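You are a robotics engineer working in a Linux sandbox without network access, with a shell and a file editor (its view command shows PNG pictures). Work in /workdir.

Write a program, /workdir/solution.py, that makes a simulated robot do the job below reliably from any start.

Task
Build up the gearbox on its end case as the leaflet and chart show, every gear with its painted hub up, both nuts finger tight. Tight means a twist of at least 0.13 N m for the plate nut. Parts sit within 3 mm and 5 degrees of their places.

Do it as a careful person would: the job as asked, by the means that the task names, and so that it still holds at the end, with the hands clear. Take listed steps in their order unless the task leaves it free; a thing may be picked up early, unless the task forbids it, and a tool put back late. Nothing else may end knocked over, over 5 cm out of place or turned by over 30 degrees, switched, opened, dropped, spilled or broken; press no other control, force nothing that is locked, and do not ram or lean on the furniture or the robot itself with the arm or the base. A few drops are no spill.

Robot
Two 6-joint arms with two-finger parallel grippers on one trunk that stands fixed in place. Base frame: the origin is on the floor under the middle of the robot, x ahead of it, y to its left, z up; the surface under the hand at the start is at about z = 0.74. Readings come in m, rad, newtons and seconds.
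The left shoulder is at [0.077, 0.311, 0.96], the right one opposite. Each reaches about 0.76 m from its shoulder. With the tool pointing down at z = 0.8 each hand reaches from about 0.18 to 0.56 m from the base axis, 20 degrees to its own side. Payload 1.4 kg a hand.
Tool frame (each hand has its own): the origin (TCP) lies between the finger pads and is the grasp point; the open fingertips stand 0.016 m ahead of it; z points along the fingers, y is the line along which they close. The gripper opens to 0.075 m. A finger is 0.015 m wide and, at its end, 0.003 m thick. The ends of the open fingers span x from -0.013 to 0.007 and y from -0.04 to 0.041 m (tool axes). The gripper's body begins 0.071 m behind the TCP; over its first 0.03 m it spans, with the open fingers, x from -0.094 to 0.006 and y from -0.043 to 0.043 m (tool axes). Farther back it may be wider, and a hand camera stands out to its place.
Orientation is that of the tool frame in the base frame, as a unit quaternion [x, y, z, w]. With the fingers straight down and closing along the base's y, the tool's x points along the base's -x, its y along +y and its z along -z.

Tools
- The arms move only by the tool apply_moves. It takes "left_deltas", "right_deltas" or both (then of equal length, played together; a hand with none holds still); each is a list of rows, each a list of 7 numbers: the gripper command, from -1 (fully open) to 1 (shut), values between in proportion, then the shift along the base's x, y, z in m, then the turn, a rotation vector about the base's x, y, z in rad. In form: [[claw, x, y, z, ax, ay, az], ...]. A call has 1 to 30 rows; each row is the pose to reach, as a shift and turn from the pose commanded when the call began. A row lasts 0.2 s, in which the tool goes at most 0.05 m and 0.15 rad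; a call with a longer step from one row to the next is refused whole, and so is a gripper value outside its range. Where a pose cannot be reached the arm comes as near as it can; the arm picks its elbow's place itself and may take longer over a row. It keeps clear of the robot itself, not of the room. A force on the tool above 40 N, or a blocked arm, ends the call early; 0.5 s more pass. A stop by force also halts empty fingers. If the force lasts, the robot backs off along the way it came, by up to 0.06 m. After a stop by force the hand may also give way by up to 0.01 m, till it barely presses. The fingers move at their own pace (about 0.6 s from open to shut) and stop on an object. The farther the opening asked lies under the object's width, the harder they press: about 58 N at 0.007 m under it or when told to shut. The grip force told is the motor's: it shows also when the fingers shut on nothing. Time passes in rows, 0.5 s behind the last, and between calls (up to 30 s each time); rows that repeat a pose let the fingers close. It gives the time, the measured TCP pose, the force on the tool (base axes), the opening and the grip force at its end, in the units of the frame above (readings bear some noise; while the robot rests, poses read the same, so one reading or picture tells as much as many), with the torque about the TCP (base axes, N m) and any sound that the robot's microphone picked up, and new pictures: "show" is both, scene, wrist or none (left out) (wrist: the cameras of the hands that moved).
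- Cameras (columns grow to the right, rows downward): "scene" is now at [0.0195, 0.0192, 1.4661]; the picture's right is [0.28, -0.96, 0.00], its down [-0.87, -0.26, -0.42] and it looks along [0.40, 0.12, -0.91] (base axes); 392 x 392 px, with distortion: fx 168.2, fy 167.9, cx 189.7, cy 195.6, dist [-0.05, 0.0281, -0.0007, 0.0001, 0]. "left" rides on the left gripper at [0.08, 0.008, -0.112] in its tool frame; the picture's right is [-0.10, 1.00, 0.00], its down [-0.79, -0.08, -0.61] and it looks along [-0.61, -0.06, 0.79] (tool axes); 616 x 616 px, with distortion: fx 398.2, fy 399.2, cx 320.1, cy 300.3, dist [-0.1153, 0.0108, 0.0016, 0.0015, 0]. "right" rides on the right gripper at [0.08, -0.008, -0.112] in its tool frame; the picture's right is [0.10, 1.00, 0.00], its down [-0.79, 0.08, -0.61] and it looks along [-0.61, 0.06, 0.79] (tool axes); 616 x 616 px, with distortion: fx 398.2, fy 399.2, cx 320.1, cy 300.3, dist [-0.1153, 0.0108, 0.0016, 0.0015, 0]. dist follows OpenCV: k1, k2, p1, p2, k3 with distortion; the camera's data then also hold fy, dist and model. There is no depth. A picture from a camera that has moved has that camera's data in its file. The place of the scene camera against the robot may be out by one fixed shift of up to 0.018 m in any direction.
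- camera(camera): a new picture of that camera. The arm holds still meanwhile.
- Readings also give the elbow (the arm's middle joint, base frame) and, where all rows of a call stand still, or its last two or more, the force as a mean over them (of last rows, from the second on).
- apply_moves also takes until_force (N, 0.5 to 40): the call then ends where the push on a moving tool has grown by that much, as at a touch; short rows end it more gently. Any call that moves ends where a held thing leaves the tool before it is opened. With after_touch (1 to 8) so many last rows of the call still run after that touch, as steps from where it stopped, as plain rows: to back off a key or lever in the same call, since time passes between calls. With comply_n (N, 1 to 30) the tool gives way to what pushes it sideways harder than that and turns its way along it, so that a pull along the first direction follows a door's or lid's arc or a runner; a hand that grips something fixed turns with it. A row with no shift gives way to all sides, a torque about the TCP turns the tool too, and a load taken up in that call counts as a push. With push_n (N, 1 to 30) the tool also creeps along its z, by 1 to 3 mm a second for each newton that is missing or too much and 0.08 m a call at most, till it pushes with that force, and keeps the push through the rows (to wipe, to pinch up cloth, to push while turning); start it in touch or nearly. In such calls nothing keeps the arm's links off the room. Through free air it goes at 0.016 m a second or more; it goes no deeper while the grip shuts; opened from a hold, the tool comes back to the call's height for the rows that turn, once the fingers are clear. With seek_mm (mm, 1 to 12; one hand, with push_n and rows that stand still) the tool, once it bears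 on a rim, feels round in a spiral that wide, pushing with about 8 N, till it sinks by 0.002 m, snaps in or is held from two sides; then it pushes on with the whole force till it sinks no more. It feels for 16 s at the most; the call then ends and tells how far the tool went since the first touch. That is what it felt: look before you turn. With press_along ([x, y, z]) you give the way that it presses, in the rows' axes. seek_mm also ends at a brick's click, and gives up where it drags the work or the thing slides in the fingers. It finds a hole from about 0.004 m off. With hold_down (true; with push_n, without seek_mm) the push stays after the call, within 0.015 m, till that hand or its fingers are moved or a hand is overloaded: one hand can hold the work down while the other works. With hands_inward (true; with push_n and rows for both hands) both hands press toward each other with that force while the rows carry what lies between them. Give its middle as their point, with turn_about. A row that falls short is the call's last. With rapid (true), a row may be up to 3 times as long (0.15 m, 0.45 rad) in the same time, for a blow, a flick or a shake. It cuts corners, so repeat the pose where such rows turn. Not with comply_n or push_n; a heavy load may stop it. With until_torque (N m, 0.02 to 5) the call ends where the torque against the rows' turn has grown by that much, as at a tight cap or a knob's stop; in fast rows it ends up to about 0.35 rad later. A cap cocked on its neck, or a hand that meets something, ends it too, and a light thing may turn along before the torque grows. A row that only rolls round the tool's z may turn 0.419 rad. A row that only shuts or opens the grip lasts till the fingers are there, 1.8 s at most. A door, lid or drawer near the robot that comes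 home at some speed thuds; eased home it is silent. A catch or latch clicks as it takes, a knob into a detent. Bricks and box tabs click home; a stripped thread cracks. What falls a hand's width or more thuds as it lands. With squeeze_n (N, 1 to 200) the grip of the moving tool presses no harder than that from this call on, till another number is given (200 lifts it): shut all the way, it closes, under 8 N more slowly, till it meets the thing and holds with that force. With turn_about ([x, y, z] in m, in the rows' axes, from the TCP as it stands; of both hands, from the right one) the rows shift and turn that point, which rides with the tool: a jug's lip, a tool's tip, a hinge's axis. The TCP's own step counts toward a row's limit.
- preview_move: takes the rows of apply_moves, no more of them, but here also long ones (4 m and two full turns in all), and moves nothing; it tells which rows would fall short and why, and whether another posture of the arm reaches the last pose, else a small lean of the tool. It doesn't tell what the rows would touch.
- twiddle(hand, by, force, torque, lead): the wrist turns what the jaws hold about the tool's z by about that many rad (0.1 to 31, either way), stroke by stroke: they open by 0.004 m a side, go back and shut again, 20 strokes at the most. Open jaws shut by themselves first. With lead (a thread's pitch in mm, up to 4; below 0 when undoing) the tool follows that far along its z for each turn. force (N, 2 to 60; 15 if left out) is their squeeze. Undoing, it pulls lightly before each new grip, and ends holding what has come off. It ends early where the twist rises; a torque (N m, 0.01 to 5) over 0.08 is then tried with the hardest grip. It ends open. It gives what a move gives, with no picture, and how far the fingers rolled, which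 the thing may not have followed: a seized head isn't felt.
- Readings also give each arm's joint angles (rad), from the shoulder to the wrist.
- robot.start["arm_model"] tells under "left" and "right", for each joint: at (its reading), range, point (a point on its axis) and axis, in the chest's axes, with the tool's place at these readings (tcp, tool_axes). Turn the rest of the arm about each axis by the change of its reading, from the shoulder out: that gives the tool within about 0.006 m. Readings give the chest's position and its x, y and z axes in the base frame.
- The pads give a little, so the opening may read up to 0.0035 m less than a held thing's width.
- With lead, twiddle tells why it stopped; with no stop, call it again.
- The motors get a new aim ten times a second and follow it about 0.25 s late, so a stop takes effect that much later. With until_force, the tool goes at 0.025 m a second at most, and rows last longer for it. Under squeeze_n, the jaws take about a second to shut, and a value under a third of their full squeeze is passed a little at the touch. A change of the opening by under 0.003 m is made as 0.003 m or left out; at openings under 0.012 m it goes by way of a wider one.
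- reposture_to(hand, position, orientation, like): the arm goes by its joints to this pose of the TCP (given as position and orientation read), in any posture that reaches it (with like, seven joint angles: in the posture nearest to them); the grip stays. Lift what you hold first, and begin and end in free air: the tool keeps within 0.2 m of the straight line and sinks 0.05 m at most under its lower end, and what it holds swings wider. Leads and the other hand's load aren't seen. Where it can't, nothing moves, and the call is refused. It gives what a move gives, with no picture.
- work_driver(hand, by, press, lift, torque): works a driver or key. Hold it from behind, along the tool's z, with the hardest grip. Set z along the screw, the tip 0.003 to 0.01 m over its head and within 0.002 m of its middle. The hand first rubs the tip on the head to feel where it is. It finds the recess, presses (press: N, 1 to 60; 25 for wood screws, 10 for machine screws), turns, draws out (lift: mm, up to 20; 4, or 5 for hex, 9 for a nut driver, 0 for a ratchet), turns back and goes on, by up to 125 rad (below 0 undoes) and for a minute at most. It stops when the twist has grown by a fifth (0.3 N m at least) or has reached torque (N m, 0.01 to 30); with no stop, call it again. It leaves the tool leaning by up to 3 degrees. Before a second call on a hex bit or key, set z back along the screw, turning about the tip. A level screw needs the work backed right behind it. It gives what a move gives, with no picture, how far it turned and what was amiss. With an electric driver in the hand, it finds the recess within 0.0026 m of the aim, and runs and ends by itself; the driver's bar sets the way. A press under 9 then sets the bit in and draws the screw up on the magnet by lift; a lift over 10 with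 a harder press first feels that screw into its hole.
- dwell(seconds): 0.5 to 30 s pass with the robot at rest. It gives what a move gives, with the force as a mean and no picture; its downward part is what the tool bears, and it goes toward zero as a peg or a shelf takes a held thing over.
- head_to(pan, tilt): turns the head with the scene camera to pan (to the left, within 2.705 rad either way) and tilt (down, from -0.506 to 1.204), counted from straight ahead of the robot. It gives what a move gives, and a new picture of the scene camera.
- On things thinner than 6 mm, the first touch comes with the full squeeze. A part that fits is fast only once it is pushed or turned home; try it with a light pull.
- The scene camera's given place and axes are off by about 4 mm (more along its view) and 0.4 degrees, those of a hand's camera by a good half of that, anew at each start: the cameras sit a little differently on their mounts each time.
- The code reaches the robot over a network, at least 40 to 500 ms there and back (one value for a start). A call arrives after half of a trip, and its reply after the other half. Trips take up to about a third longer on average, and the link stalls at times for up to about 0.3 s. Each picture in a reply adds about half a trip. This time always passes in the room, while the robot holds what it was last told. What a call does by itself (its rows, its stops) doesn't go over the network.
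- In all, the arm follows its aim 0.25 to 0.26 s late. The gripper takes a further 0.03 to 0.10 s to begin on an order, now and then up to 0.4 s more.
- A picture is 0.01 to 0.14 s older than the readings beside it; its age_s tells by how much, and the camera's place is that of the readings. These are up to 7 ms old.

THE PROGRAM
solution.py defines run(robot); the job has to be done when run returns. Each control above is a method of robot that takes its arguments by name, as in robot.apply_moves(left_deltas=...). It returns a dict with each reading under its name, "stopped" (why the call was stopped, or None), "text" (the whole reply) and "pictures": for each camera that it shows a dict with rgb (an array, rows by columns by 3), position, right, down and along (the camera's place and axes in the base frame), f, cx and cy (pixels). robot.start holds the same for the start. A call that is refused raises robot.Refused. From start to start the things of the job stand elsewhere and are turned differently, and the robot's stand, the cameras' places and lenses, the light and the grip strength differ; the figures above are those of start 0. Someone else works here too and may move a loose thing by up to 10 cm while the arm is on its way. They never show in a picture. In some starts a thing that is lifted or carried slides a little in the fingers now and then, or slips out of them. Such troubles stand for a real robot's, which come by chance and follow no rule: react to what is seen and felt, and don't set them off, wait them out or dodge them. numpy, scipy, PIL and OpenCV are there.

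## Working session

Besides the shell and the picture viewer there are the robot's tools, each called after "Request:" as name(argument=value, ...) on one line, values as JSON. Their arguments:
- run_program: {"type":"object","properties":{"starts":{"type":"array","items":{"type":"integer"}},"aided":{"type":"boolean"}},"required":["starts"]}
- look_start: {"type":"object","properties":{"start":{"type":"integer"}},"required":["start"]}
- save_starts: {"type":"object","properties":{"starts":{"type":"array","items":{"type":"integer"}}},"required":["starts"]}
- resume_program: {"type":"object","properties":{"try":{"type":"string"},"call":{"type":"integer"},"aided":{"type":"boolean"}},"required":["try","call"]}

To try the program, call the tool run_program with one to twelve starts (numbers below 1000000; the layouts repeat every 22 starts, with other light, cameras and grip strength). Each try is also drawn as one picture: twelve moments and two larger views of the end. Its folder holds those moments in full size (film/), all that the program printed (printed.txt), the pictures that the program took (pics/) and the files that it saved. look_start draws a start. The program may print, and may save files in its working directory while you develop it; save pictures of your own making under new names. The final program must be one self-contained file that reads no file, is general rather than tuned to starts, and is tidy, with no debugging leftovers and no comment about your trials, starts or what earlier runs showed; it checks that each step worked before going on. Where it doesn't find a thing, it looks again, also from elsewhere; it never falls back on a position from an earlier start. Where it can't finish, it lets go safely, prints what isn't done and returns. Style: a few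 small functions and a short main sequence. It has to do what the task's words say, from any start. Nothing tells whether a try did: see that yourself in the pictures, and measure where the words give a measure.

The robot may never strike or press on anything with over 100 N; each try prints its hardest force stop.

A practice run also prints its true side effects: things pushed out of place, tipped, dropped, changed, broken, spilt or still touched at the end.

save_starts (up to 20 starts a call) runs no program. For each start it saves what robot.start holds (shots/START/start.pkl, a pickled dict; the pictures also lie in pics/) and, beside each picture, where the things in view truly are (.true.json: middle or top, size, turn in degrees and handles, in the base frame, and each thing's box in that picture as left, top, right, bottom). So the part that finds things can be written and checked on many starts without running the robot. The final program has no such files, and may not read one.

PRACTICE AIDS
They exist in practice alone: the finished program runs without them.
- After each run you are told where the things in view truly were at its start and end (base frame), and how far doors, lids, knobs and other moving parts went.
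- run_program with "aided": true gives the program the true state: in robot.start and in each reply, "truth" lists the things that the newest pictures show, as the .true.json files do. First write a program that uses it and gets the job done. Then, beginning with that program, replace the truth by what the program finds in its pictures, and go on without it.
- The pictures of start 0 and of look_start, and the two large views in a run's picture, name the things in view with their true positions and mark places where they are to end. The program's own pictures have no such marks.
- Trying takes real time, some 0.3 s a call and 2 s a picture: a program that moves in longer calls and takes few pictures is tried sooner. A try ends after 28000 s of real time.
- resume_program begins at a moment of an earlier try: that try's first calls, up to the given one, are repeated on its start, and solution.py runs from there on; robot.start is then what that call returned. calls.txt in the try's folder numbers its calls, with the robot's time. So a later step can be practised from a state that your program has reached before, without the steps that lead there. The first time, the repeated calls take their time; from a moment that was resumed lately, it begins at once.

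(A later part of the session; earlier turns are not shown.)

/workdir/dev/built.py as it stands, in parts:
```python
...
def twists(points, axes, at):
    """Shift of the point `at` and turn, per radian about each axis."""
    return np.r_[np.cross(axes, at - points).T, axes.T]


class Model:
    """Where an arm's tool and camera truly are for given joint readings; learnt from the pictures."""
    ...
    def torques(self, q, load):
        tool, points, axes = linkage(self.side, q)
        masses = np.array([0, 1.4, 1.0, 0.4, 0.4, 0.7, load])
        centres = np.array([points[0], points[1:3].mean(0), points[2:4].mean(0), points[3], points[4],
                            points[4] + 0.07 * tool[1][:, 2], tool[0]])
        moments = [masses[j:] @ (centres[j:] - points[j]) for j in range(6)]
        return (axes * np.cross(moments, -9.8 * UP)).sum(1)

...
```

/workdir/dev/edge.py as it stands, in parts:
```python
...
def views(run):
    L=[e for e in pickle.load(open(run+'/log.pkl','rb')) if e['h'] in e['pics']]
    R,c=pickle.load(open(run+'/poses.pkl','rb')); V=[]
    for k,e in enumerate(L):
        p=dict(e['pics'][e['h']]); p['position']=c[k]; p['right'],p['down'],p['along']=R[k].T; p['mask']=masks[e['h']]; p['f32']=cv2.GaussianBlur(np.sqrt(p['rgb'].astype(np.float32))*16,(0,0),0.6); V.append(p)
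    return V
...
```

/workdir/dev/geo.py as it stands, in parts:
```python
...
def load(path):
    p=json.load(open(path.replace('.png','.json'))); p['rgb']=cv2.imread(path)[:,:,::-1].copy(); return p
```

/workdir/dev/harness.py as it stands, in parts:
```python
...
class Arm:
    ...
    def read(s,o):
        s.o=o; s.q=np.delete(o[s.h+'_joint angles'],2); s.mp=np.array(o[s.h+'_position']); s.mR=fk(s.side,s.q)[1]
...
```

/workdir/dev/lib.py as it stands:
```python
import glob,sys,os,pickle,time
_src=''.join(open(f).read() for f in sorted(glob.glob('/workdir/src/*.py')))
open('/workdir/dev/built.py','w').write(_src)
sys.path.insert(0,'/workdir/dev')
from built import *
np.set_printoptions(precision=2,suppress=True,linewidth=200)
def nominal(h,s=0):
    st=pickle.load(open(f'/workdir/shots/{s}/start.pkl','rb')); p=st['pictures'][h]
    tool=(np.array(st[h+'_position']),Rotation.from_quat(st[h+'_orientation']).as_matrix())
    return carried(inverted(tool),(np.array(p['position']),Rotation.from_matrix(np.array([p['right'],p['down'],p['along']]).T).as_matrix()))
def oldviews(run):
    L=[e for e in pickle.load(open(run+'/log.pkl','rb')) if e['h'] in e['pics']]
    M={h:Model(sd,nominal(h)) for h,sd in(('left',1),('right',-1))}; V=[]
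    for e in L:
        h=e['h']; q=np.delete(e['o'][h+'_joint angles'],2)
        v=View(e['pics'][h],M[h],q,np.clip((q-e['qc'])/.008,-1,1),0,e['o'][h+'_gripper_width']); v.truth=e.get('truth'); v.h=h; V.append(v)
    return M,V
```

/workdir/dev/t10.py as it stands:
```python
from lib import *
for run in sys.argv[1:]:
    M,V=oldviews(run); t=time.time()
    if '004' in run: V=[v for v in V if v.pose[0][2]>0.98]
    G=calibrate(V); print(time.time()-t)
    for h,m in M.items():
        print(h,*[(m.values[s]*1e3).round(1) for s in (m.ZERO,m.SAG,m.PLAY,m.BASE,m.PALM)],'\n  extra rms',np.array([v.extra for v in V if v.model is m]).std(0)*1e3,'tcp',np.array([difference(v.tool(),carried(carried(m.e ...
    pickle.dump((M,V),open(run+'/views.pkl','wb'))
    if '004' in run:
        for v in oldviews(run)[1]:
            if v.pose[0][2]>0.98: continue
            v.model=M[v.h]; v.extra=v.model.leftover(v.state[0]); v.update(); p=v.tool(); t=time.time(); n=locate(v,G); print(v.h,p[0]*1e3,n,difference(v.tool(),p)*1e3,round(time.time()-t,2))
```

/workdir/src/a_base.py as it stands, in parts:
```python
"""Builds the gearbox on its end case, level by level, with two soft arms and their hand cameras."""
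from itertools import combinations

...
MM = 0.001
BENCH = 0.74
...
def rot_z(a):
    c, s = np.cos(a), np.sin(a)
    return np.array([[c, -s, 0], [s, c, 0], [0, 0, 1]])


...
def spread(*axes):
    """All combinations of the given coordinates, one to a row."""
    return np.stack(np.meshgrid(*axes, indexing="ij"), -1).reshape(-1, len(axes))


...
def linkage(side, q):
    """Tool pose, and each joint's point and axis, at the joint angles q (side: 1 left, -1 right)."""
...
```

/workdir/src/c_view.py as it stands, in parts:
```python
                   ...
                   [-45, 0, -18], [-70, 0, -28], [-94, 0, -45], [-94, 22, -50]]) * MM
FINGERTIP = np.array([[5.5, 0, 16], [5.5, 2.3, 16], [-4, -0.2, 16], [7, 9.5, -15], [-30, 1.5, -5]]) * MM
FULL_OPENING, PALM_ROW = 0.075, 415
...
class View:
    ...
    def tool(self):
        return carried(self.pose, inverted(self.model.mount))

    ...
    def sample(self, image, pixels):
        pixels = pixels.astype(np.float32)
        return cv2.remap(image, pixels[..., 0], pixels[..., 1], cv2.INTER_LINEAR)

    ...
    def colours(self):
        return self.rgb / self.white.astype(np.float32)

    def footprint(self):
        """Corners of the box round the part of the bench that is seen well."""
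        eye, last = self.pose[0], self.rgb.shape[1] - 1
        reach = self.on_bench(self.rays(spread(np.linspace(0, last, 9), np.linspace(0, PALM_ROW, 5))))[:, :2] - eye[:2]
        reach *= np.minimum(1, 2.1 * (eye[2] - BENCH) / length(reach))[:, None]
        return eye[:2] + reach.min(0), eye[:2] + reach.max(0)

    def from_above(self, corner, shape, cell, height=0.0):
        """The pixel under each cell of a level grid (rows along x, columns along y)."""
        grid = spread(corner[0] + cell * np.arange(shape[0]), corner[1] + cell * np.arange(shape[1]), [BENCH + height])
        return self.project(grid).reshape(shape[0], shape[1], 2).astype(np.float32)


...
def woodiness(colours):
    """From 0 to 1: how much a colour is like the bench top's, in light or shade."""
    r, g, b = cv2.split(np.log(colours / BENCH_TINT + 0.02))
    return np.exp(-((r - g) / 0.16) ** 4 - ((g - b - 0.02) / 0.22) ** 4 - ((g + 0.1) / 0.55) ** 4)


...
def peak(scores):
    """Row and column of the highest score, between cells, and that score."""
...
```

View /workdir/pics/m.png

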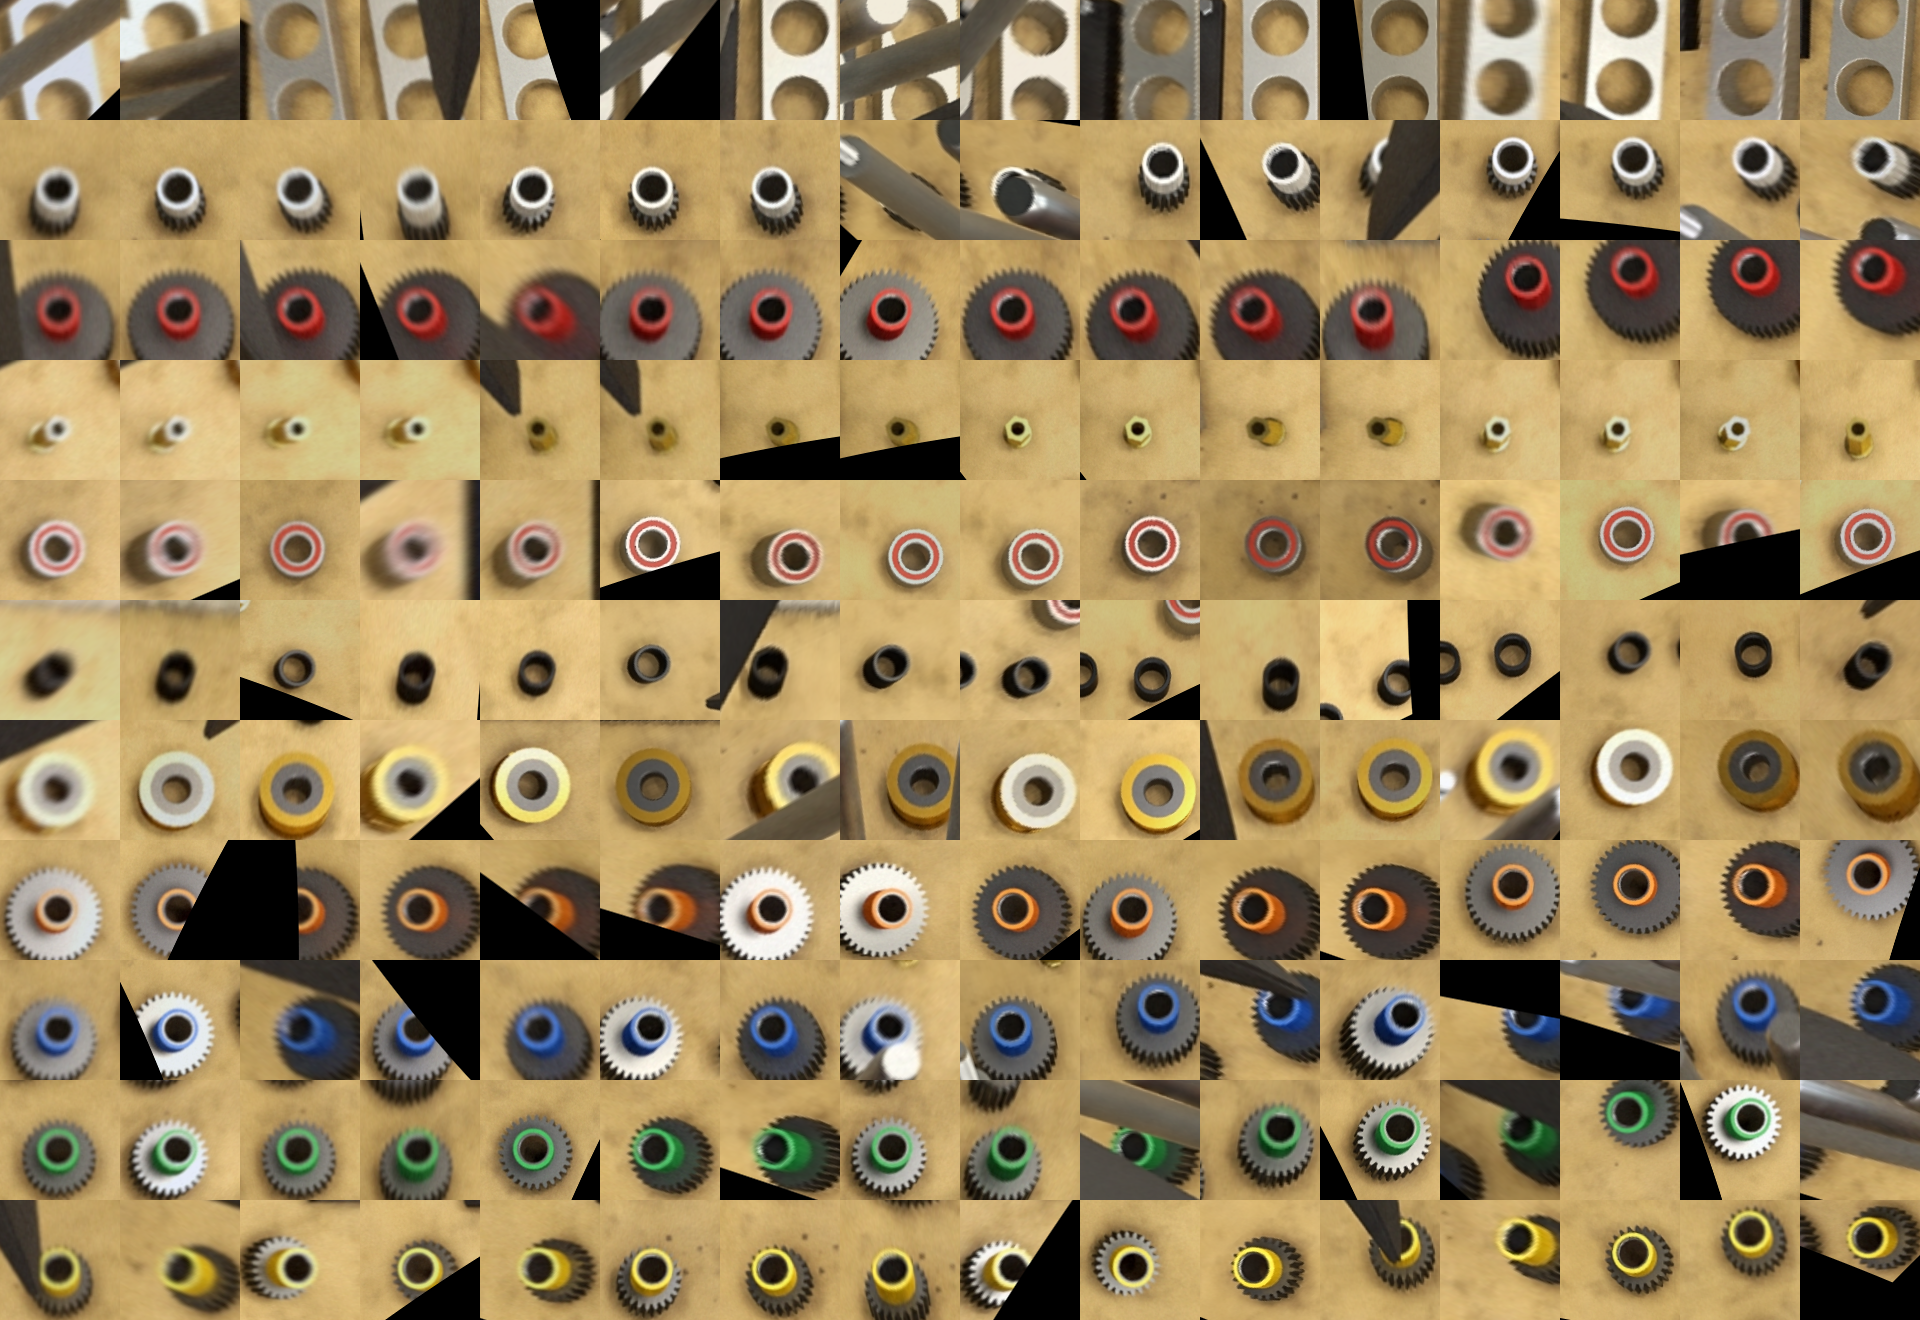

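```bash
cd /workdir && python - <<'E'
s=open('src/c_view.py').read()
s=s.replace("[[5.5, 0, 16], [5.5, 2.3, 16], [-4, -0.2, 16], [7, 9.5, -15], [-30, 1.5, -5]]","[[5.1, 0.5, 15.7], [5.1, 2.8, 15.7], [-4.4, 0.3, 15.7], [6.6, 10, -15], [-30, 2, -5]]")
open('src/c_view.py','w').write(s)
E
cat > src/d_find.py <<'E'
# ---------------------------------------------------------------- finding things

def band(inner, outer):
    return lambda x, y: (inner ** 2 <= x * x + y * y) & (x * x + y * y <= outer ** 2)


def frame(inner, outer):
    return lambda x, y: ~((abs(x) < inner[0]) & (abs(y) < inner[1])) & (abs(x) < outer[0]) & (abs(y) < outer[1])


def twin(shape, apart):
    return lambda x, y: shape(x, abs(y) - apart)


@dataclass(frozen=True)
class Kind:
    """A kind of part. Sizes in m; its looks are (height in mm, colour class, area in mm)."""
    name: str
    radius: float
    height: float
    neck: float
    mass: float
    looks: tuple


def gear(paint, teeth):
    face = [(10, "grey", band(17, teeth - 2))] if teeth > 20 else [(5, "grey", band(14, 18))]
    return Kind(paint + " gear", (teeth + 1) * MM, 20 * MM, 14 * MM, 0.02 + teeth ** 2 * 2e-4,
                ((20, paint, band(11.3, 13.5)), (20, "dark", band(0, 8)), (5, "wood", band(teeth + 7, teeth + 13)), *face))


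WHITE, YELLOW, GREEN, BLUE, ORANGE, RED = (gear(paint, teeth) for paint, teeth in (
    ("white", 18), ("yellow", 23), ("green", 27), ("blue", 31), ("orange", 35), ("red", 40)))
SLEEVE = Kind("sleeve", 14 * MM, 10 * MM, 14 * MM, 0.02,
              ((10, "dark", band(10.8, 13.2)), (5, "wood", band(19, 25))))
HUB = Kind("brass hub", 28 * MM, 10 * MM, 28 * MM, 0.15,
           ((10, "grey", band(12.5, 18.5)), (10, "brass", band(21.5, 26.5)), (5, "wood", band(34, 40))))
BEARING = Kind("bearing", 21 * MM, 12 * MM, 21 * MM, 0.08,
               ((12.5, "pink", band(14.5, 18)), (12.5, "grey", band(10.8, 12)), (5, "wood", band(27, 33))))
NUT = Kind("nut", 11.5 * MM, 13 * MM, 8.5 * MM, 0.02,
           ((12.5, "dim", band(0, 3.8)), (12.5, "brass", band(6.3, 8.3)), (5, "wood", band(16, 22))))
PLATE = Kind("plate", 112 * MM, 10 * MM, 28 * MM, 0.25,
             ((10, "grey", frame((22, 54), (27, 106))), (5, "wood", twin(band(0, 14), 29)),
              (5, "wood", frame((34, 114), (42, 122)))))
CASE = Kind("case", 150 * MM, 163 * MM, 0, 0,
            ((5, "dark", frame((62, 118), (76, 126))), (5, "wood", frame((84, 134), (94, 144))),
             (20, "grey", frame((0, 0), (35, 90)))))


def ramp(values, low, high):
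    return np.clip((values - low) / (high - low), 0, 1)


def colour_class(colours, name):
    """From 0 to 1: how well each colour fits the class of that name."""
    hue, saturation, value = cv2.split(cv2.cvtColor(colours, cv2.COLOR_RGB2HSV))

    def tinted(middle, width, least):
        near = ramp(abs((hue - middle + 180) % 360 - 180), width * 1.4, width * 0.8)
        return near * ramp(saturation, least - 0.1, least + 0.05) * ramp(value, 0.15, 0.3)

    if name in PAINTS:
        return tinted(*PAINTS[name])
    pale = ramp(saturation, 0.36, 0.22)
    return {"wood": lambda: woodiness(colours), "dark": lambda: ramp(value, 0.55, 0.35),
            "dim": lambda: ramp(value, 0.8, 0.45), "grey": lambda: np.maximum(pale, ramp(value, 0.4, 0.25)),
            "white": lambda: pale * ramp(value, 0.45, 0.65),
            "brass": lambda: np.maximum(tinted(50, 16, 0.15) * ramp(value, 0.3, 0.45), pale * ramp(value, 0.7, 0.9))}[name]()


PAINTS = {"red": (0, 12, 0.45), "pink": (0, 22, 0.25), "orange": (24, 10, 0.35), "yellow": (54, 10, 0.35),
          "green": (135, 35, 0.3), "blue": (220, 30, 0.3)}


class Plan:
    """The colour classes on the bench as seen from above, fused over views."""

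    def __init__(self, views, low, high, cell):
        self.views, self.low, self.cell = views, np.array(low), cell
        self.shape, self.sights, self.layers = tuple(((high - self.low) / cell).astype(int)), {}, {}

    def sight(self, view, height):
        """The part of the grid that a view covers, the pixels there and how well they are seen."""
        if (view, height) not in self.sights:
            first, last = (np.clip(((c - self.low) / self.cell).astype(int), 0, self.shape) for c in view.footprint())
            self.sights[view, height] = None
            if (last > first + 1).all():
                corner, eye = self.low + first * self.cell, view.pose[0]
                pixels = view.from_above(corner, last - first, self.cell, height * MM)
                x, y = (corner[k] - eye[k] + self.cell * np.arange(last[k] - first[k]) for k in (0, 1))
                far = x[:, None] ** 2 + y ** 2 + (eye[2] - BENCH) ** 2
                weight = view.sample(view.clear, pixels) * ((eye[2] - BENCH) ** 2 / far) ** 2 * 0.1 / far
                self.sights[view, height] = np.s_[first[0]:last[0], first[1]:last[1]], pixels, weight.astype(np.float32)
        return self.sights[view, height]

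    def layer(self, height, name):
        """A colour class at that height, and how well each cell is seen."""
        if (height, name) not in self.layers:
            total, seen = np.zeros(self.shape, np.float32), np.zeros(self.shape, np.float32)
            for view in self.views:
                if self.sight(view, height):
                    part, pixels, weight = self.sight(view, height)
                    total[part] += view.sample(colour_class(view.colours(), name), pixels) * weight
                    seen[part] += weight
            self.layers[height, name] = total / (seen + 1e-9), np.minimum(seen / 0.02, 1)
        return self.layers[height, name]

    def scores(self, kind, yaw=0.0):
        """From 0 to 1 for each cell: how much it looks like the middle of such a thing."""
        reach = int((kind.radius + 16 * MM) / self.cell)
        steps = np.arange(-reach, reach + 1) * self.cell / MM
        x, y = (spread(steps, steps) @ rot_z(yaw)[:2, :2]).T
        score = 1.0
        for height, name, area in kind.looks:
            kernel = area(x, y).reshape(len(steps), -1).astype(np.float32)
            share, seen = self.layer(height, name)
            fits, seen = (cv2.filter2D(image, -1, kernel / kernel.sum()) for image in (share * seen, seen))
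            score = score * np.clip(fits / np.maximum(seen, 0.4 if name == "wood" else 0.7), 0, 1)
        return score

    def find(self, kind, count=1, yaws=(0.0,)):
        """The best places for such things, as (score, position, yaw)."""
        all_scores = np.array([self.scores(kind, yaw) for yaw in yaws])
        scores, found = all_scores.max(0), []
        for _ in range(count):
            at, score = peak(scores)
            row, column = np.rint(at).astype(int)
            found.append((score, self.low + at * self.cell, yaws[all_scores[:, row, column].argmax()]))
            cv2.circle(scores, (int(column), int(row)), int(1.5 * kind.radius / self.cell), 0, -1)
        return found


E
sed -i 's/^from itertools/from dataclasses import dataclass\nfrom itertools/' src/a_base.py
python dev/t10.py runs/008_start{19,1,8,13} runs/004_start0 2>&1 | grep -A0 -E "^(left|right) .*\] \[" | grep -v "0\.[0-9]*$" | cut -c1-200
cat > dev/t13.py <<'E'
from lib import *
KINDS={WHITE:1,YELLOW:2,GREEN:2,BLUE:2,ORANGE:1,RED:1,SLEEVE:4,HUB:2,BEARING:2,NUT:2}
for run in sys.argv[1:]:
    M,V=pickle.load(open(run+'/views.pkl','rb')); t=time.time()
    C=Plan(V,(.12,-.45),(.9,.9),.003)
    print(run,C.find(CASE,2,np.radians(np.arange(-12,13,2))),time.time()-t)
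    print(C.find(PLATE,2,np.radians(np.arange(-90,90,3))),time.time()-t)
    P=Plan(V,(.12,-.45),(.9,.9),.00125)
    for k,n in KINDS.items():
        print(k.name,[(round(float(s),2),*(p*1e3).round().astype(int).tolist()) for s,p,y in P.find(k,n+2)])
    print(time.time()-t)
w,s=P.layer(5,'wood'); cv2.imwrite('pics/m.png',(np.dstack([P.layer(10,'grey')[0],w,s])*255)[::-1,::-1])
E
python dev/t13.py runs/008_start{19,1,8,13} runs/004_start0
```

```text
left [ 29.   11.5  -5.2 -57.1  27.3 -27. ] [ 0.   0.3 -0.2  1.   1.8  0. ] [2.  0.1 0.6 0.5 2.  0.6] [ -1.9  -2.2  -2.4  -4.7 -19.9  -0. ] [ 0.  -0.  -0.8  1.4 -0.9  0.2] 
--
right [-15.7  14.7   6.6  -2.7  21.5 -15.5] [ 0.   0.6  0.3  4.7  2.9 -0. ] [4.1 1.1 0.7 1.5 1.8 1.1] [  1.9   2.2  -1.    1.  -25.1  -0. ] [ 0.4  0.2 -0.2  0.8  5.2 -0.3] 
--
left [ -8.4   9.8   0.5  31.1 -35.5 -85.8] [0.  0.8 0.2 3.4 5.2 0. ] [3.3 1.4 0.1 1.6 3.2 3.6] [  0.1   0.7  -3.8   1.3 -20.2   0. ] [-0.1  0.1 -0.9  1.2 -2.3  0.5] 
--
right [ -5.1  11.8   1.3  24.2 -22.9   4. ] [ 0.   0.3  0.3  9.9  2.7 -0. ] [4.  1.  0.8 0.8 3.4 3.2] [ -0.1  -0.7  -2.7  -5.8 -18.   -0. ] [ 0.  -0.  -0.7 -0.5 -0.1  0. ] 
--
left [  7.   -3.3   1.3  29.4  44.8 -17. ] [ 0.   0.7 -0.   1.7  3.3 -0. ] [2.  0.9 0.2 1.1 1.6 0.8] [  0.1  -0.3  -5.9  -3.  -11.5  -0. ] [-0.1  0.3 -1.2 -2.   1.6 -0.1] 
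--
right [ 9.2  4.5  6.   4.2 -1.2 40.4] [ 0.   0.7  0.2  4.8  1.2 -0. ] [3.4 1.4 0.6 1.5 2.7 0.8] [ -0.1   0.3  -2.4  -3.1 -16.1   0. ] [ 0.4  0.3 -1.5  2.  -1.5  0. ] 
--
left [ 29.    5.7  -2.8 -24.1  -7.5  -9.3] [ 0.   0.4  0.2  4.9  2.2 -0. ] [ 3.2 -0.1  0.1  0.5  1.5  1.3] [ -2.   -0.1  -1.3   0.7 -13.8  -0. ] [ 0.5 -0.2 -0.2 -4.4 -0.1  0.2] 
--
right [-16.8  -0.7   2.4  69.9  49.8  66.4] [0.  0.7 0.2 7.4 2.3 0. ] [3.2 1.5 0.4 1.  2.7 1.1] [ 2.   0.1 -3.   2.  -6.  -0. ] [ 0.2  0.  -0.6  0.3  0.4  0.4] 
--
left [-13.8  13.3   8.2 -23.9 -62.5  18.4] [ 0.   0.6  0.3  7.4  1.5 -0. ] [3.  0.6 0.1 0.8 1.8 0.9] [  0.2   5.9  -0.3   5.4 -23.1   0. ] [ 0.2  0.3 -1.   3.  -0.7 -0.3] 
--
right [ -8.5   1.8   4.7 -20.6 -44.8  76.6] [0.  0.5 0.2 6.2 0.4 0. ] [1.9 0.8 0.4 0.6 1.5 1. ] [ -0.2  -5.9  -0.5  -2.  -12.5  -0. ] [ 0.2  0.3  0.3 -0.5  1.3  0.3] 
runs/008_start19 [(np.float32(0.65172035), array([0.41, 0.2 ]), np.float64(-0.03490658503988659)), (np.float32(0.23123619), array([0.12, 0.02]), np.float64(-0.17453292519943295))] 2.85074782371521
[(np.float32(0.85527974), array([0.33, 0.02]), np.float64(1.5184364492350666)), (np.float32(0.54028565), array([0.38, 0.54]), np.float64(0.8901179185171081))] 5.322356700897217
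white gear [(0.77, 540, 370), (0.13, 320, 396), (0.12, 687, 328)]
yellow gear [(0.51, 321, 395), (0.36, 416, 593), (0.02, 582, -195), (0.02, 577, 78)]
green gear [(0.75, 323, 592), (0.48, 455, 392), (0.0, 858, -11), (0.0, 899, 142)]
blue gear [(0.81, 444, 487), (0.68, 566, 296), (0.05, 772, 725), (0.03, 769, 674)]
orange gear [(0.79, 309, 487), (0.08, 749, 782), (0.06, 135, 265)]
red gear [(0.73, 530, 701), (0.02, 352, -251), (0.01, 334, -135)]
sleeve [(0.94, 528, -78), (0.93, 252, -270), (0.88, 583, -346), (0.87, 522, -25), (0.63, 120, 278), (0.57, 120, 245)]
brass hub [(0.91, 587, -187), (0.9, 575, 80), (0.8, 538, 370), (0.59, 420, 18)]
bearing [(0.88, 352, -250), (0.8, 334, -134), (0.16, 503, 688), (0.15, 529, 669)]
nut [(0.97, 401, -192), (0.97, 594, -252), (0.64, 224, 670), (0.62, 419, 797)]
13.487178087234497
runs/008_start1 [(np.float32(0.5671766), array([0.49, 0.11]), np.float64(0.0)), (np.float32(0.093238614), array([0.12, 0.01]), np.float64(-0.03490658503988659))] 2.7870261669158936
[(np.float32(0.84498745), array([ 0.53, -0.07]), np.float64(-1.413716694115407)), (np.float32(0.48409373), array([0.42, 0.47]), np.float64(0.6806784082777885))] 5.177809953689575
white gear [(0.72, 573, 444), (0.16, 413, -419), (0.13, 363, 268)]
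yellow gear [(0.4, 362, 269), (0.34, 467, 555), (0.02, 416, -424), (0.02, 498, 331)]
green gear [(0.77, 380, 527), (0.57, 493, 329), (0.02, 266, 627), (0.01, 268, 669)]
blue gear [(0.72, 472, 414), (0.66, 585, 337), (0.04, 849, 644), (0.03, 833, 595)]
orange gear [(0.59, 365, 402), (0.06, 264, 534), (0.06, 265, 227)]
red gear [(0.68, 616, 553), (0.03, 267, 578), (0.02, 550, -423)]
sleeve [(0.87, 559, -252), (0.85, 585, -147), (0.82, 705, -191), (0.73, 368, -205), (0.47, 426, 225), (0.43, 427, -5)]
brass hub [(0.96, 487, -239), (0.8, 418, -422), (0.75, 571, 444), (0.75, 899, -413)]
bearing [(0.83, 351, -87), (0.68, 558, -429), (0.13, 602, 528), (0.12, 586, 556)]
nut [(0.97, 426, -162), (0.81, 692, -105), (0.56, 120, 285), (0.54, 671, 710)]
12.863844394683838
runs/008_start8 [(np.float32(0.63018286), array([0.5 , 0.02]), np.float64(0.03490658503988659)), (np.float32(0.15407036), array([ 0.21, -0.12]), np.float64(0.0))] 2.8028390407562256
[(np.float32(0.9642259), array([ 0.49, -0.2 ]), np.float64(1.1519173063162575)), (np.float32(0.4758307), array([0.42, 0.2 ]), np.float64(-1.3089969389957472))] 5.2778096199035645
white gear [(0.71, 576, 226), (0.16, 560, -410), (0.12, 742, 66)]
yellow gear [(0.55, 517, 429), (0.53, 349, 180), (0.06, 566, -414), (0.02, 750, 887)]
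green gear [(0.64, 414, 431), (0.54, 501, 221), (0.02, 265, 579), (0.01, 275, 621)]
blue gear [(0.67, 577, 317), (0.46, 648, -65), (0.06, 852, 550), (0.03, 831, 507)]
orange gear [(0.75, 390, 309), (0.08, 271, 392), (0.08, 257, 218)]
red gear [(0.69, 637, 419), (0.03, 654, -353), (0.03, 270, -390)]
sleeve [(0.85, 712, -217), (0.81, 476, -314), (0.79, 443, -450), (0.77, 400, -307), (0.46, 427, 132), (0.44, 430, -100)]
brass hub [(0.98, 364, -6), (0.98, 566, -414), (0.76, 574, 226), (0.68, 574, -238)]
bearing [(0.91, 341, -246), (0.73, 665, -356), (0.13, 891, 699), (0.1, 279, -397)]
nut [(0.98, 385, -412), (0.85, 727, -94), (0.61, 639, -345), (0.53, 156, 761)]
12.919894218444824
runs/008_start13 [(np.float32(0.6216094), array([0.5, 0.2]), np.float64(-0.03490658503988659)), (np.float32(0.12606867), array([0.12, 0.08]), np.float64(-0.20943951023931956))] 2.8294267654418945
[(np.float32(0.85093683), array([0.52, 0.02]), np.float64(-1.5707963267948966)), (np.float32(0.48384166), array([0.47, 0.45]), np.float64(1.0995574287564276))] 5.233214855194092
white gear [(0.7, 609, 517), (0.12, 741, 477), (0.12, 733, 235)]
yellow gear [(0.51, 356, 314), (0.4, 480, 590), (0.02, 505, -99), (0.01, 623, 114)]
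green gear [(0.78, 379, 605), (0.62, 550, 408), (0.03, 293, 730), (0.02, 293, 674)]
blue gear [(0.79, 520, 497), (0.3, 641, 268), (0.05, 853, 690), (0.02, 887, 726)]
orange gear [(0.88, 397, 488), (0.08, 281, 559), (0.05, 283, 368)]
red gear [(0.73, 683, 640), (0.06, 283, 603), (0.02, 291, 666)]
sleeve [(0.9, 571, -257), (0.89, 378, -135), (0.89, 539, -200), (0.83, 373, -190), (0.47, 437, 312), (0.45, 647, 644)]
brass hub [(0.97, 500, -98), (0.75, 607, 517), (0.67, 627, 123), (0.66, 899, -348)]
bearing [(0.86, 433, -220), (0.84, 356, 70), (0.12, 665, 616), (0.11, 669, 662)]
nut [(0.98, 351, -296), (0.94, 632, -107), (0.59, 453, 791), (0.57, 413, 787)]
13.117261409759521
runs/004_start0 [(np.float32(0.65524024), array([0.4 , 0.21]), np.float64(0.0)), (np.float32(0.48972636), array([0.12, 0.04]), np.float64(0.0))] 3.6985955238342285
[(np.float32(0.93649304), array([0.58, 0.15]), np.float64(-0.15707963267948966)), (np.float32(0.5127228), array([0.58, 0.32]), np.float64(0.15707963267948966))] 6.1412129402160645
white gear [(0.74, 597, 490), (0.14, 361, -213), (0.13, 587, 237)]
yellow gear [(0.49, 264, 325), (0.33, 410, 601), (0.03, 571, -237), (0.02, 270, -170)]
green gear [(0.77, 295, 633), (0.56, 440, 396), (0.01, 878, -116), (0.0, 889, -157)]
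blue gear [(0.77, 570, 389), (0.77, 417, 491), (0.05, 755, 736), (0.02, 746, 688)]
orange gear [(0.76, 310, 509), (0.05, 702, 796), (0.04, 412, 491)]
red gear [(0.71, 476, 714), (0.06, 899, 199), (0.02, 364, -214)]
sleeve [(0.95, 270, -256), (0.93, 396, -132), (0.86, 261, 41), (0.67, 396, -54), (0.53, 696, 759), (0.52, 199, 162)]
brass hub [(0.98, 263, -165), (0.93, 577, -232), (0.77, 594, 490), (0.63, 570, 57)]
bearing [(0.94, 485, -216), (0.92, 363, -213), (0.16, 448, 708), (0.15, 472, 686)]
nut [(0.92, 629, -70), (0.86, 394, 15), (0.72, 607, 803), (0.7, 661, 744)]
15.612406253814697[ WARN:0@68.293] global loadsave.cpp:1063 imwrite_ Unsupported depth image for selected encoder is fallbacked to CV_8U.
```

View /workdir/pics/m.png

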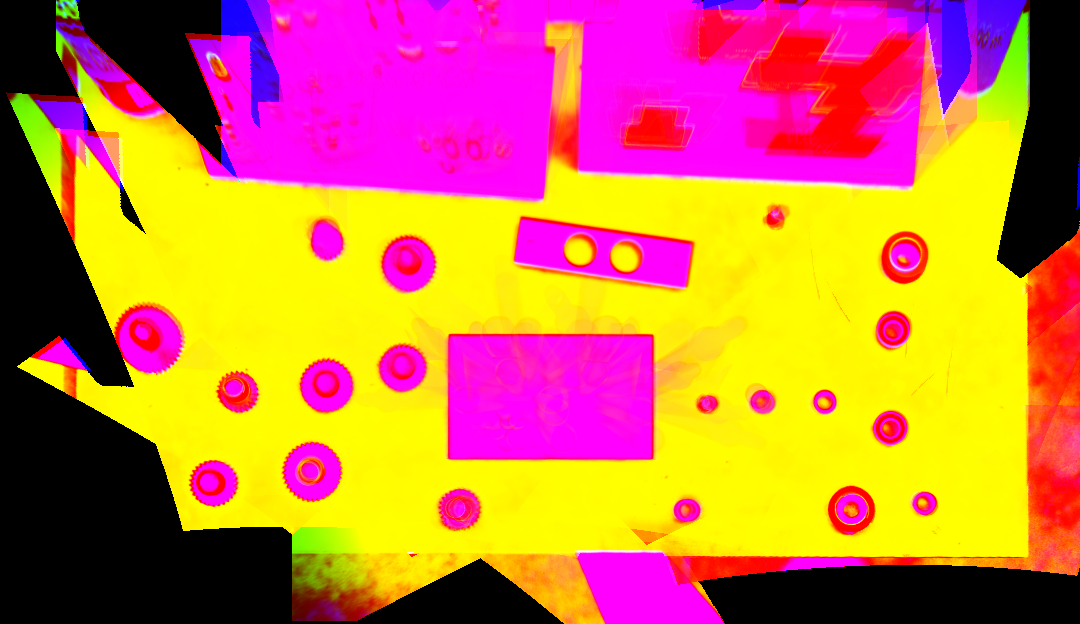

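```bash
cd /workdir && cat > dev/t14.py <<'E'
from lib import *
R=[]
for run in ['runs/004_start0']+['runs/008_start%d'%s for s in(1,8,13,19)]:
    for e in pickle.load(open(run+'/log.pkl','rb')):
        h=e['h']; sd=1 if h=='left' else -1; q=np.delete(e['o'][h+'_joint angles'],2); tool,P,A=linkage(sd,q)
        F=e['o'].get(h+'_mean force',e['o'][h+'_force'])
        R.append((q-e['qc'],twists(P,A,tool[0]).T@np.r_[F,e['o'][h+'_ft_torque']],Model(sd,None).torques(q,0)))
d,t,g=np.array(R).transpose(1,0,2)
ok=abs(d).max(1)<.04; d,t,g=d[ok],t[ok],g[ok]
for j in range(6):
    k=np.polyfit(d[:,j],t[:,j],1); print(j,k,'res',np.std(t[:,j]-np.polyval(k,d[:,j])).round(3),'pct |d|',np.percentile(abs(d[:,j])*1e3,[25,50,75,90,100]))
for j in(1,2):
  for lo,hi in((0,4),(4,5),(5,6),(6,8),(8,10),(10,14)):
    m=(g[:,j]>lo)&(g[:,j]<=hi)
    if m.sum()>3: print(j,lo,hi,m.sum(),np.percentile(d[m,j]*1e3,[0,10,25,75,90,100]))
E
python dev/t14.py; cat dev/e3.py; cat runs/007_start0/printed.txt | head -50; cat runs/008_start1/calls.txt | head -8 | cut -c1-250
```

```text
0 [12.95  0.01] res 0.127 pct |d| [ 3.47  5.59  7.28  8.68 12.74]
1 [-13.19   0.06] res 0.315 pct |d| [13.75 17.62 21.87 25.88 30.9 ]
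2 [51.53 -0.02] res 0.488 pct |d| [ 9.22 14.62 18.77 24.8  34.6 ]
3 [-4.88  0.06] res 0.71 pct |d| [ 9.58 13.3  16.57 21.14 26.12]
4 [ 1.66 -0.01] res 0.062 pct |d| [ 8.29 11.43 13.55 14.83 20.06]
5 [ 0.6 -0. ] res 0.071 pct |d| [ 9.92 12.63 15.55 17.69 20.9 ]
1 0 4 13 [ 3.77  7.84 12.11 16.11 19.59 20.85]
1 4 5 5 [-19.26 -17.26 -14.26 -12.26   9.39  23.83]
1 5 6 9 [-23.51 -22.71 -20.1    5.62  13.34  17.85]
1 6 8 40 [-27.95 -16.87 -13.21  17.64  19.74  25.87]
1 8 10 56 [-27.34 -22.05 -18.73  22.07  25.9   30.9 ]
1 10 14 16 [-30.47 -28.04 -24.57 -11.26  11.4   24.13]
2 0 4 6 [-11.75 -11.71 -11.16  16.03  17.63  18.34]
2 4 5 42 [-19.98 -13.98  -9.41  14.94  18.85  28.81]
2 5 6 91 [-22.52 -18.42 -15.27  16.97  25.04  34.6 ]
def qrows(A,Q,tag='',show='none'):
    rows=[]
    for q in Q:
        p,R=fk(A.side,q); rows.append([A.g,*(p-A.p),*Rot.from_matrix(R@A.R.T).as_rotvec()])
    o=A.r.apply_moves(**{A.h+'_deltas':np.array(rows).tolist()},show=show)
    A.p,A.R=p,R; return A.log(o,tag)
D=np.array([6,22,-17,16,12,12])*1e-3
def run(robot):
    L=Arm(robot,'left'); R=Arm(robot,'right')
    R.sync([0.32,-0.06,0.82],ori(0,0)); R.go(R.p)
    L.sync([0.32,0.3,1.0],ori(-45,25)); L.go([0.30,0.06,0.98],ori(-90,35)); L.pic('side')
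    R.g=1; R.go(R.p,hold=4); L.pic('side shut'); R.pic('shut')
    R.g=0.25; R.go(R.p,ori(45,0),hold=4); L.pic('45')
    R.go(R.p,ori(90,0),hold=4); L.pic('front 28'); R.pic('28')
    R.g=-1; R.go(R.p,hold=4); L.pic('front open'); R.pic('open')
    R.go(R.p,ori(-30,0)); L.pic('-30')
    R.go([0.27,-0.2,1.0],ori(0,0))
    L.go([0.36,0.3,1.0],ori(-45,25))
    for p,Rr in (([0.41,0.23,0.95],ori(0,0)),([0.5,0.4,0.82],ori(10,25))):
        L.sync(p,Rr); q=ik(1,L.p,L.R)
        L.log(robot.dwell(seconds=3),'dwell')
        for k in range(2):
            qrows(L,[q+D*(-1)**(i//2)*1.6*(1-i/28) for i in range(28)]+[q,q],'dither2')
            qrows(L,[q+D*2]*3,'up')
            qrows(L,[q+D*(-1)**(i)*2.2*(1-i/28) for i in range(28)]+[q,q],'dither1')
            qrows(L,[q-D*2]*3,'down')
        for k in list(range(-8,12))+list(range(10,-14,-1)):
            qrows(L,[q+D*k/5]*2,f'step{k}')
    save()
0  right t 1.1 cmd [ 0.32 -0.06  0.82] err mm [-14.5  -9.6   5. ] dq [ 6. -3. -4. 80.  2.  7.] F [0.3, 0.9, 0.5] T [-0.02, 0.03, -0.07] w 0.075 None []
1  right t 2.4 cmd [ 0.32 -0.06  0.82] err mm [-1.5  0.7  1.8] dq [ 6. -3. -4. 10.  3.  7.] F [0.5, -0.5, 0.6] T [-0.03, 0.04, 0.01] w 0.075 None []
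2  left t 3.6 cmd [0.32 0.3  1.  ] err mm [-10.3   6.7   0.2] dq [ -8.  10. -18.  56.  43.  40.] F [1.3, 0.7, 2.2] T [0.04, 0.07, 0.03] w 0.075 None []
3  left t 6.1 cmd [0.3  0.06 0.98] err mm [-4.5  5.8 -3.8] dq [  3. -11.  20.   8.  19.  18.] F [-2.3, 3.1, -1.4] T [0.05, 0.01, 0.06] w 0.075 None []
4 side left t 7.0 cmd [0.3  0.06 0.98] err mm [-4.5  5.8 -3.8] dq [  3. -11.  20.   8.  19.  18.] F [-2.1, 2.2, -1.8] T [0.04, 0.07, 0.04] w 0.075 None []
5  right t 9.2 cmd [ 0.32 -0.06  0.82] err mm [-1.4  0.8  1.8] dq [ 6. -3. -4. 10.  3.  7.] F [-0.2, -0.5, -0.1] T [0.0, 0.04, -0.02] w 0.0 None []
6 side shut left t 10.1 cmd [0.3  0.06 0.98] err mm [-4.5  5.8 -3.8] dq [  3. -11.  20.   8.  19.  18.] F [-2.3, 1.9, -1.0] T [0.07, -0.01, 0.06] w 0.075 None []
7 shut right t 11.0 cmd [ 0.32 -0.06  0.82] err mm [-1.4  0.8  1.8] dq [ 6. -3. -4. 10.  3.  7.] F [-0.6, 0.3, 0.1] T [0.0, 0.01, -0.03] w 0.0 None []
8  right t 13.2 cmd [ 0.32 -0.06  0.82] err mm [ 0.9 -2.2  3.8] dq [-33. -24.  22. -10.   2. 221.] F [-2.1, -2.2, 0.6] T [-0.01, -0.02, -0.09] w 0.0281 None ['right hand out of reach, approached as far as the arm can: row 6 (row 6: the arm would meet the other arm; short by 0.0 m and 0.122 rad)']
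9 45 left t 14.1 cmd [0.3  0.06 0.98] err mm [-4.5  5.8 -3.8] dq [  3. -11.  20.   8.  19.  18.] F [-2.2, 1.5, -1.2] T [0.06, 0.03, 0.07] w 0.075 None []
10  right t 15.1 cmd [ 0.32 -0.06  0.82] err mm [ 1.1 -2.5  3.8] dq [-112.   19.  -50.   18.    2.  917.] F [-1.9, -3.0, 1.2] T [0.01, -0.05, -0.03] w 0.0281 None ['right hand out of reach, approached as far as the arm can: row 1 (row 1: the arm would meet the other arm; short by 0.0 m and 0.105 rad)']
11 front 28 left t 16.0 cmd [0.3  0.06 0.98] err mm [-4.5  5.8 -3.8] dq [  3. -11.  20.   8.  19.  18.] F [-2.5, 0.8, -1.3] T [0.07, 0.03, 0.03] w 0.075 None []
12 28 right t 17.0 cmd [ 0.32 -0.06  0.82] err mm [ 1.1 -2.5  3.8] dq [-112.   19.  -50.   18.    2.  917.] F [-2.9, -2.0, 0.8] T [-0.01, -0.03, -0.09] w 0.0281 None []
13  right t 19.0 cmd [ 0.32 -0.06  0.82] err mm [ 1.7 -2.3  3.9] dq [-112.   21.  -55.   22.    2.  916.] F [-1.6, -1.9, 0.3] T [-0.02, -0.05, 0.0] w 0.0745 None []
14 front open left t 19.9 cmd [0.3  0.06 0.98] err mm [-4.5  5.8 -3.8] dq [  3. -11.  20.   8.  19.  18.] F [-1.9, 2.0, -1.4] T [0.05, 0.01, 0.06] w 0.075 None []
15 open right t 20.9 cmd [ 0.32 -0.06  0.82] err mm [ 1.7 -2.3  3.9] dq [-112.   21.  -55.   22.    2.  916.] F [-1.6, -1.7, -0.1] T [0.02, 0.0, 0.0] w 0.0745 None []
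16  right t 25.1 cmd [ 0.32 -0.06  0.82] err mm [-1.1 -2.7 -5.4] dq [ -1. -98. 178. -55.   2. 873.] F [2.1, 0.7, -0.4] T [-0.01, 0.05, 0.07] w 0.0745 None ['right hand out of reach, approached as far as the arm can: row 17 (row 17: joint 6 at its end (1 is at the shoulder); short by 0.001 m and 0.122 rad)']
17 -30 left t 25.9 cmd [0.3  0.06 0.98] err mm [-4.5  5.8 -3.7] dq [  3. -11.  20.   8.  19.  18.] F [-1.9, 1.0, -0.5] T [0.08, 0.0, 0.03] w 0.075 None []
18  right t 28.4 cmd [ 0.27 -0.2   1.  ] err mm [ 2.1 -1.7 -5.8] dq [-111.  -82.  101.   -2.    5.  801.] F [-1.4, 0.2, -0.9] T [-0.02, -0.06, -0.02] w 0.0745 None []
19  left t 30.8 cmd [0.36 0.3  1.  ] err mm [-0.6 -2.6 -0.9] dq [  2.  -9.  15. -15. -10.   6.] F [-3.4, -0.2, -2.5] T [-0.04, -0.03, -0.01] w 0.075 None []
20  left t 32.1 cmd [0.41 0.23 0.95] err mm [ 0.7 -1.7 -3. ] dq [  -5.  -19.   36.  -42.  -46. -103.] F [-3.4, -0.4, -2.0] T [0.05, 0.0, -0.03] w 0.075 None []
21 dwell left t 35.8 cmd [0.41 0.23 0.95] err mm [-2.2 -0.8  1.2] dq [ -1. -17.  20. -12. -11.  -8.] F [-3.1, 0.7, -2.0] T [-0.01, 0.02, -0.03] w 0.075 None []
22 dither2 left t 42.5 cmd [0.41 0.23 0.95] err mm [-1.8  0.1 -2.1] dq [ 0.  2.  6. -0.  0. -1.] F [-1.1, 0.8, -1.1] T [-0.01, 0.0, -0.02] w 0.075 None []
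23 up left t 43.8 cmd [0.4098 0.2287 0.9435] err mm [-1.   1.3  2.4] dq [ -8. -19.  18. -11. -12. -13.] F [-3.8, 1.3, -0.8] T [-0.03, 0.01, 0.01] w 0.075 None []
24 dither1 left t 50.5 cmd [0.41 0.23 0.95] err mm [-0.8  1.3 -4.8] dq [-1. 12.  1.  2.  7.  4.] F [-0.6, -1.1, -1.4] T [0.02, 0.01, 0.0] w 0.075 None []
25 down left t 51.8 cmd [0.41   0.2314 0.9565] err mm [ 0.1 -0.9 -5. ] dq [  5.  28. -19.  16.  10.   9.] F [4.4, -0.6, 0.8] T [0.07, 0.05, -0.01] w 0.075 None []
26 dither2 left t 58.5 cmd [0.41 0.23 0.95] err mm [-1.2  0.2 -2.2] dq [ 0.  4.  4. -0.  2. -1.] F [0.2, 0.6, 0.0] T [-0.03, 0.04, -0.03] w 0.075 None []
27 up left t 59.8 cmd [0.4098 0.2287 0.9435] err mm [-0.9  1.6  1.8] dq [ -6. -16.  14.  -9.  -8. -12.] F [-3.6, 1.9, -1.8] T [-0.03, -0.04, -0.02] w 0.075 None []
28 dither1 left t 66.5 cmd [0.41 0.23 0.95] err mm [-0.7  0.1 -4.5] dq [ 2. 16. -4.  5.  7.  2.] F [0.3, 0.0, -0.1] T [-0.01, 0.0, -0.01] w 0.075 None []
29 down left t 67.8 cmd [0.41   0.2314 0.9565] err mm [-0.5  0.9 -4.3] dq [ 4. 16. -5.  6. 13.  3.] F [3.8, 0.1, 0.8] T [0.03, -0.02, 0.02] w 0.075 None []
30 step-8 left t 68.9 cmd [0.41   0.2311 0.9552] err mm [-0.5  1.  -3. ] dq [2. 7. 2. 1. 8. 0.] F [1.9, 0.1, -0.1] T [0.06, 0.06, -0.01] w 0.075 None []
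31 step-7 left t 70.0 cmd [0.41   0.2309 0.9546] err mm [-0.7  1.1 -2.5] dq [ 2.  3.  4. -2.  6. -2.] F [0.1, 0.7, -0.3] T [-0.03, 0.01, 0.04] w 0.075 None []
32 step-6 left t 71.0 cmd [0.41   0.2308 0.9539] err mm [-0.7  1.2 -1.8] dq [ 0. -1.  7. -5.  4. -4.] F [-0.9, 0.1, -1.0] T [0.01, -0.02, 0.03] w 0.075 None []
33 step-5 left t 72.1 cmd [0.41   0.2307 0.9533] err mm [-0.7  0.6 -1.1] dq [ 1. -4. 10. -6.  3. -5.] F [-0.1, 0.6, 0.9] T [-0.02, -0.02, -0.01] w 0.075 None []
34 step-4 left t 73.2 cmd [0.41   0.2305 0.9526] err mm [-0.7  0.8 -0.4] dq [-0. -8. 14. -9.  1. -7.] F [-0.9, 1.8, -1.0] T [0.0, 0.01, -0.04] w 0.075 None []
35 step-3 left t 74.3 cmd [0.41   0.2304 0.952 ] err mm [-2.3  0.4  0.3] dq [  1. -13.  17.  -7.  -2.  -7.] F [-2.9, 0.2, -2.0] T [-0.04, 0.0, -0.02] w 0.075 None []
36 step-2 left t 75.4 cmd [0.41   0.2303 0.9513] err mm [-2.3  0.6  1. ] dq [ -2. -17.  19. -10.  -4.  -7.] F [-4.0, 0.5, -0.8] T [-0.01, -0.03, -0.06] w 0.075 None []
37 step-1 left t 76.5 cmd [0.41   0.2301 0.9507] err mm [-1.8  0.5  2.1] dq [ -4. -19.  17. -11.  -6.  -9.] F [-4.5, 0.4, -0.4] T [-0.02, -0.03, -0.05] w 0.075 None []
38 step0 left t 77.6 cmd [0.41 0.23 0.95] err mm [-1.8  0.3  2.8] dq [ -3. -24.  22. -14.  -9. -10.] F [-3.5, 0.8, -1.0] T [-0.01, -0.03, 0.01] w 0.075 None []
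39 step1 left t 78.7 cmd [0.41   0.2299 0.9493] err mm [-1.7  0.1  2.8] dq [ -4. -25.  24. -17.  -9.  -7.] F [-3.2, 1.0, -1.6] T [-0.03, -0.02, -0.03] w 0.075 None []
40 step2 left t 79.8 cmd [0.41   0.2297 0.9487] err mm [-1.1  0.4  1.1] dq [ -5. -14.  15. -12. -14. -10.] F [-4.3, 0.9, -1.8] T [-0.04, -0.03, -0.03] w 0.075 None []
41 step3 left t 81.0 cmd [0.41   0.2296 0.948 ] err mm [-1.2  0.8  2.1] dq [ -6. -20.  19. -13. -11.  -7.] F [-2.6, 0.8, -0.8] T [-0.01, 0.0, -0.05] w 0.075 None []
42 step4 left t 82.1 cmd [0.41   0.2295 0.9474] err mm [-1.6  1.1  2.4] dq [ -8. -22.  22. -13. -13. -10.] F [-3.7, 0.5, -0.9] T [-0.03, -0.02, -0.05] w 0.075 None []
43 step5 left t 83.2 cmd [0.4099 0.2293 0.9467] err mm [-1.8  1.4  2.3] dq [ -9. -22.  23. -14. -14. -12.] F [-2.9, 1.1, -1.5] T [-0.06, -0.01, -0.01] w 0.075 None []
44 step6 left t 84.2 cmd [0.4099 0.2292 0.9461] err mm [-2.   1.9  2.3] dq [ -7. -19.  20.  -8.  -7.  -5.] F [-2.4, 1.7, -1.4] T [-0.01, -0.07, -0.01] w 0.075 None []
45 step7 left t 85.3 cmd [0.4099 0.2291 0.9454] err mm [-2.1  1.6  3.1] dq [ -8. -24.  22. -12. -10.  -6.] F [-3.7, 1.8, -1.7] T [-0.03, -0.01, -0.01] w 0.075 None []
46 step8 left t 86.4 cmd [0.4099 0.2289 0.9448] err mm [-1.1  1.4  1.7] dq [ -7. -17.  19. -12. -10.  -8.] F [-3.7, 1.5, -1.1] T [-0.01, 0.0, -0.03] w 0.075 None []
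47 step9 left t 87.5 cmd [0.4099 0.2288 0.9441] err mm [-1.5  1.8  1.9] dq [ -9. -18.  20. -11. -12. -10.] F [-3.2, 1.2, -0.6] T [-0.02, -0.02, -0.05] w 0.075 None []
48 step10 left t 88.6 cmd [0.4098 0.2287 0.9435] err mm [-1.3  1.4  2.4] dq [ -8. -23.  21. -14. -14. -12.] F [-3.4, 1.4, -0.5] T [-0.03, 0.0, -0.01] w 0.075 None []
49 step11 left t 89.7 cmd [0.4098 0.2286 0.9428] err mm [-1.5  1.4  3.1] dq [ -9. -27.  25. -17. -16. -14.] F [-2.7, 0.2, -0.3] T [-0.05, 0.01, -0.01] w 0.075 None []
1 0.9 s reposture_to
2 1.8 s reposture_to
3 3.5 s apply_moves
4 5.5 s apply_moves
5 7.3 s apply_moves
6 9.9 s apply_moves
7 14.3 s apply_moves
8 17.1 s apply_moves
```

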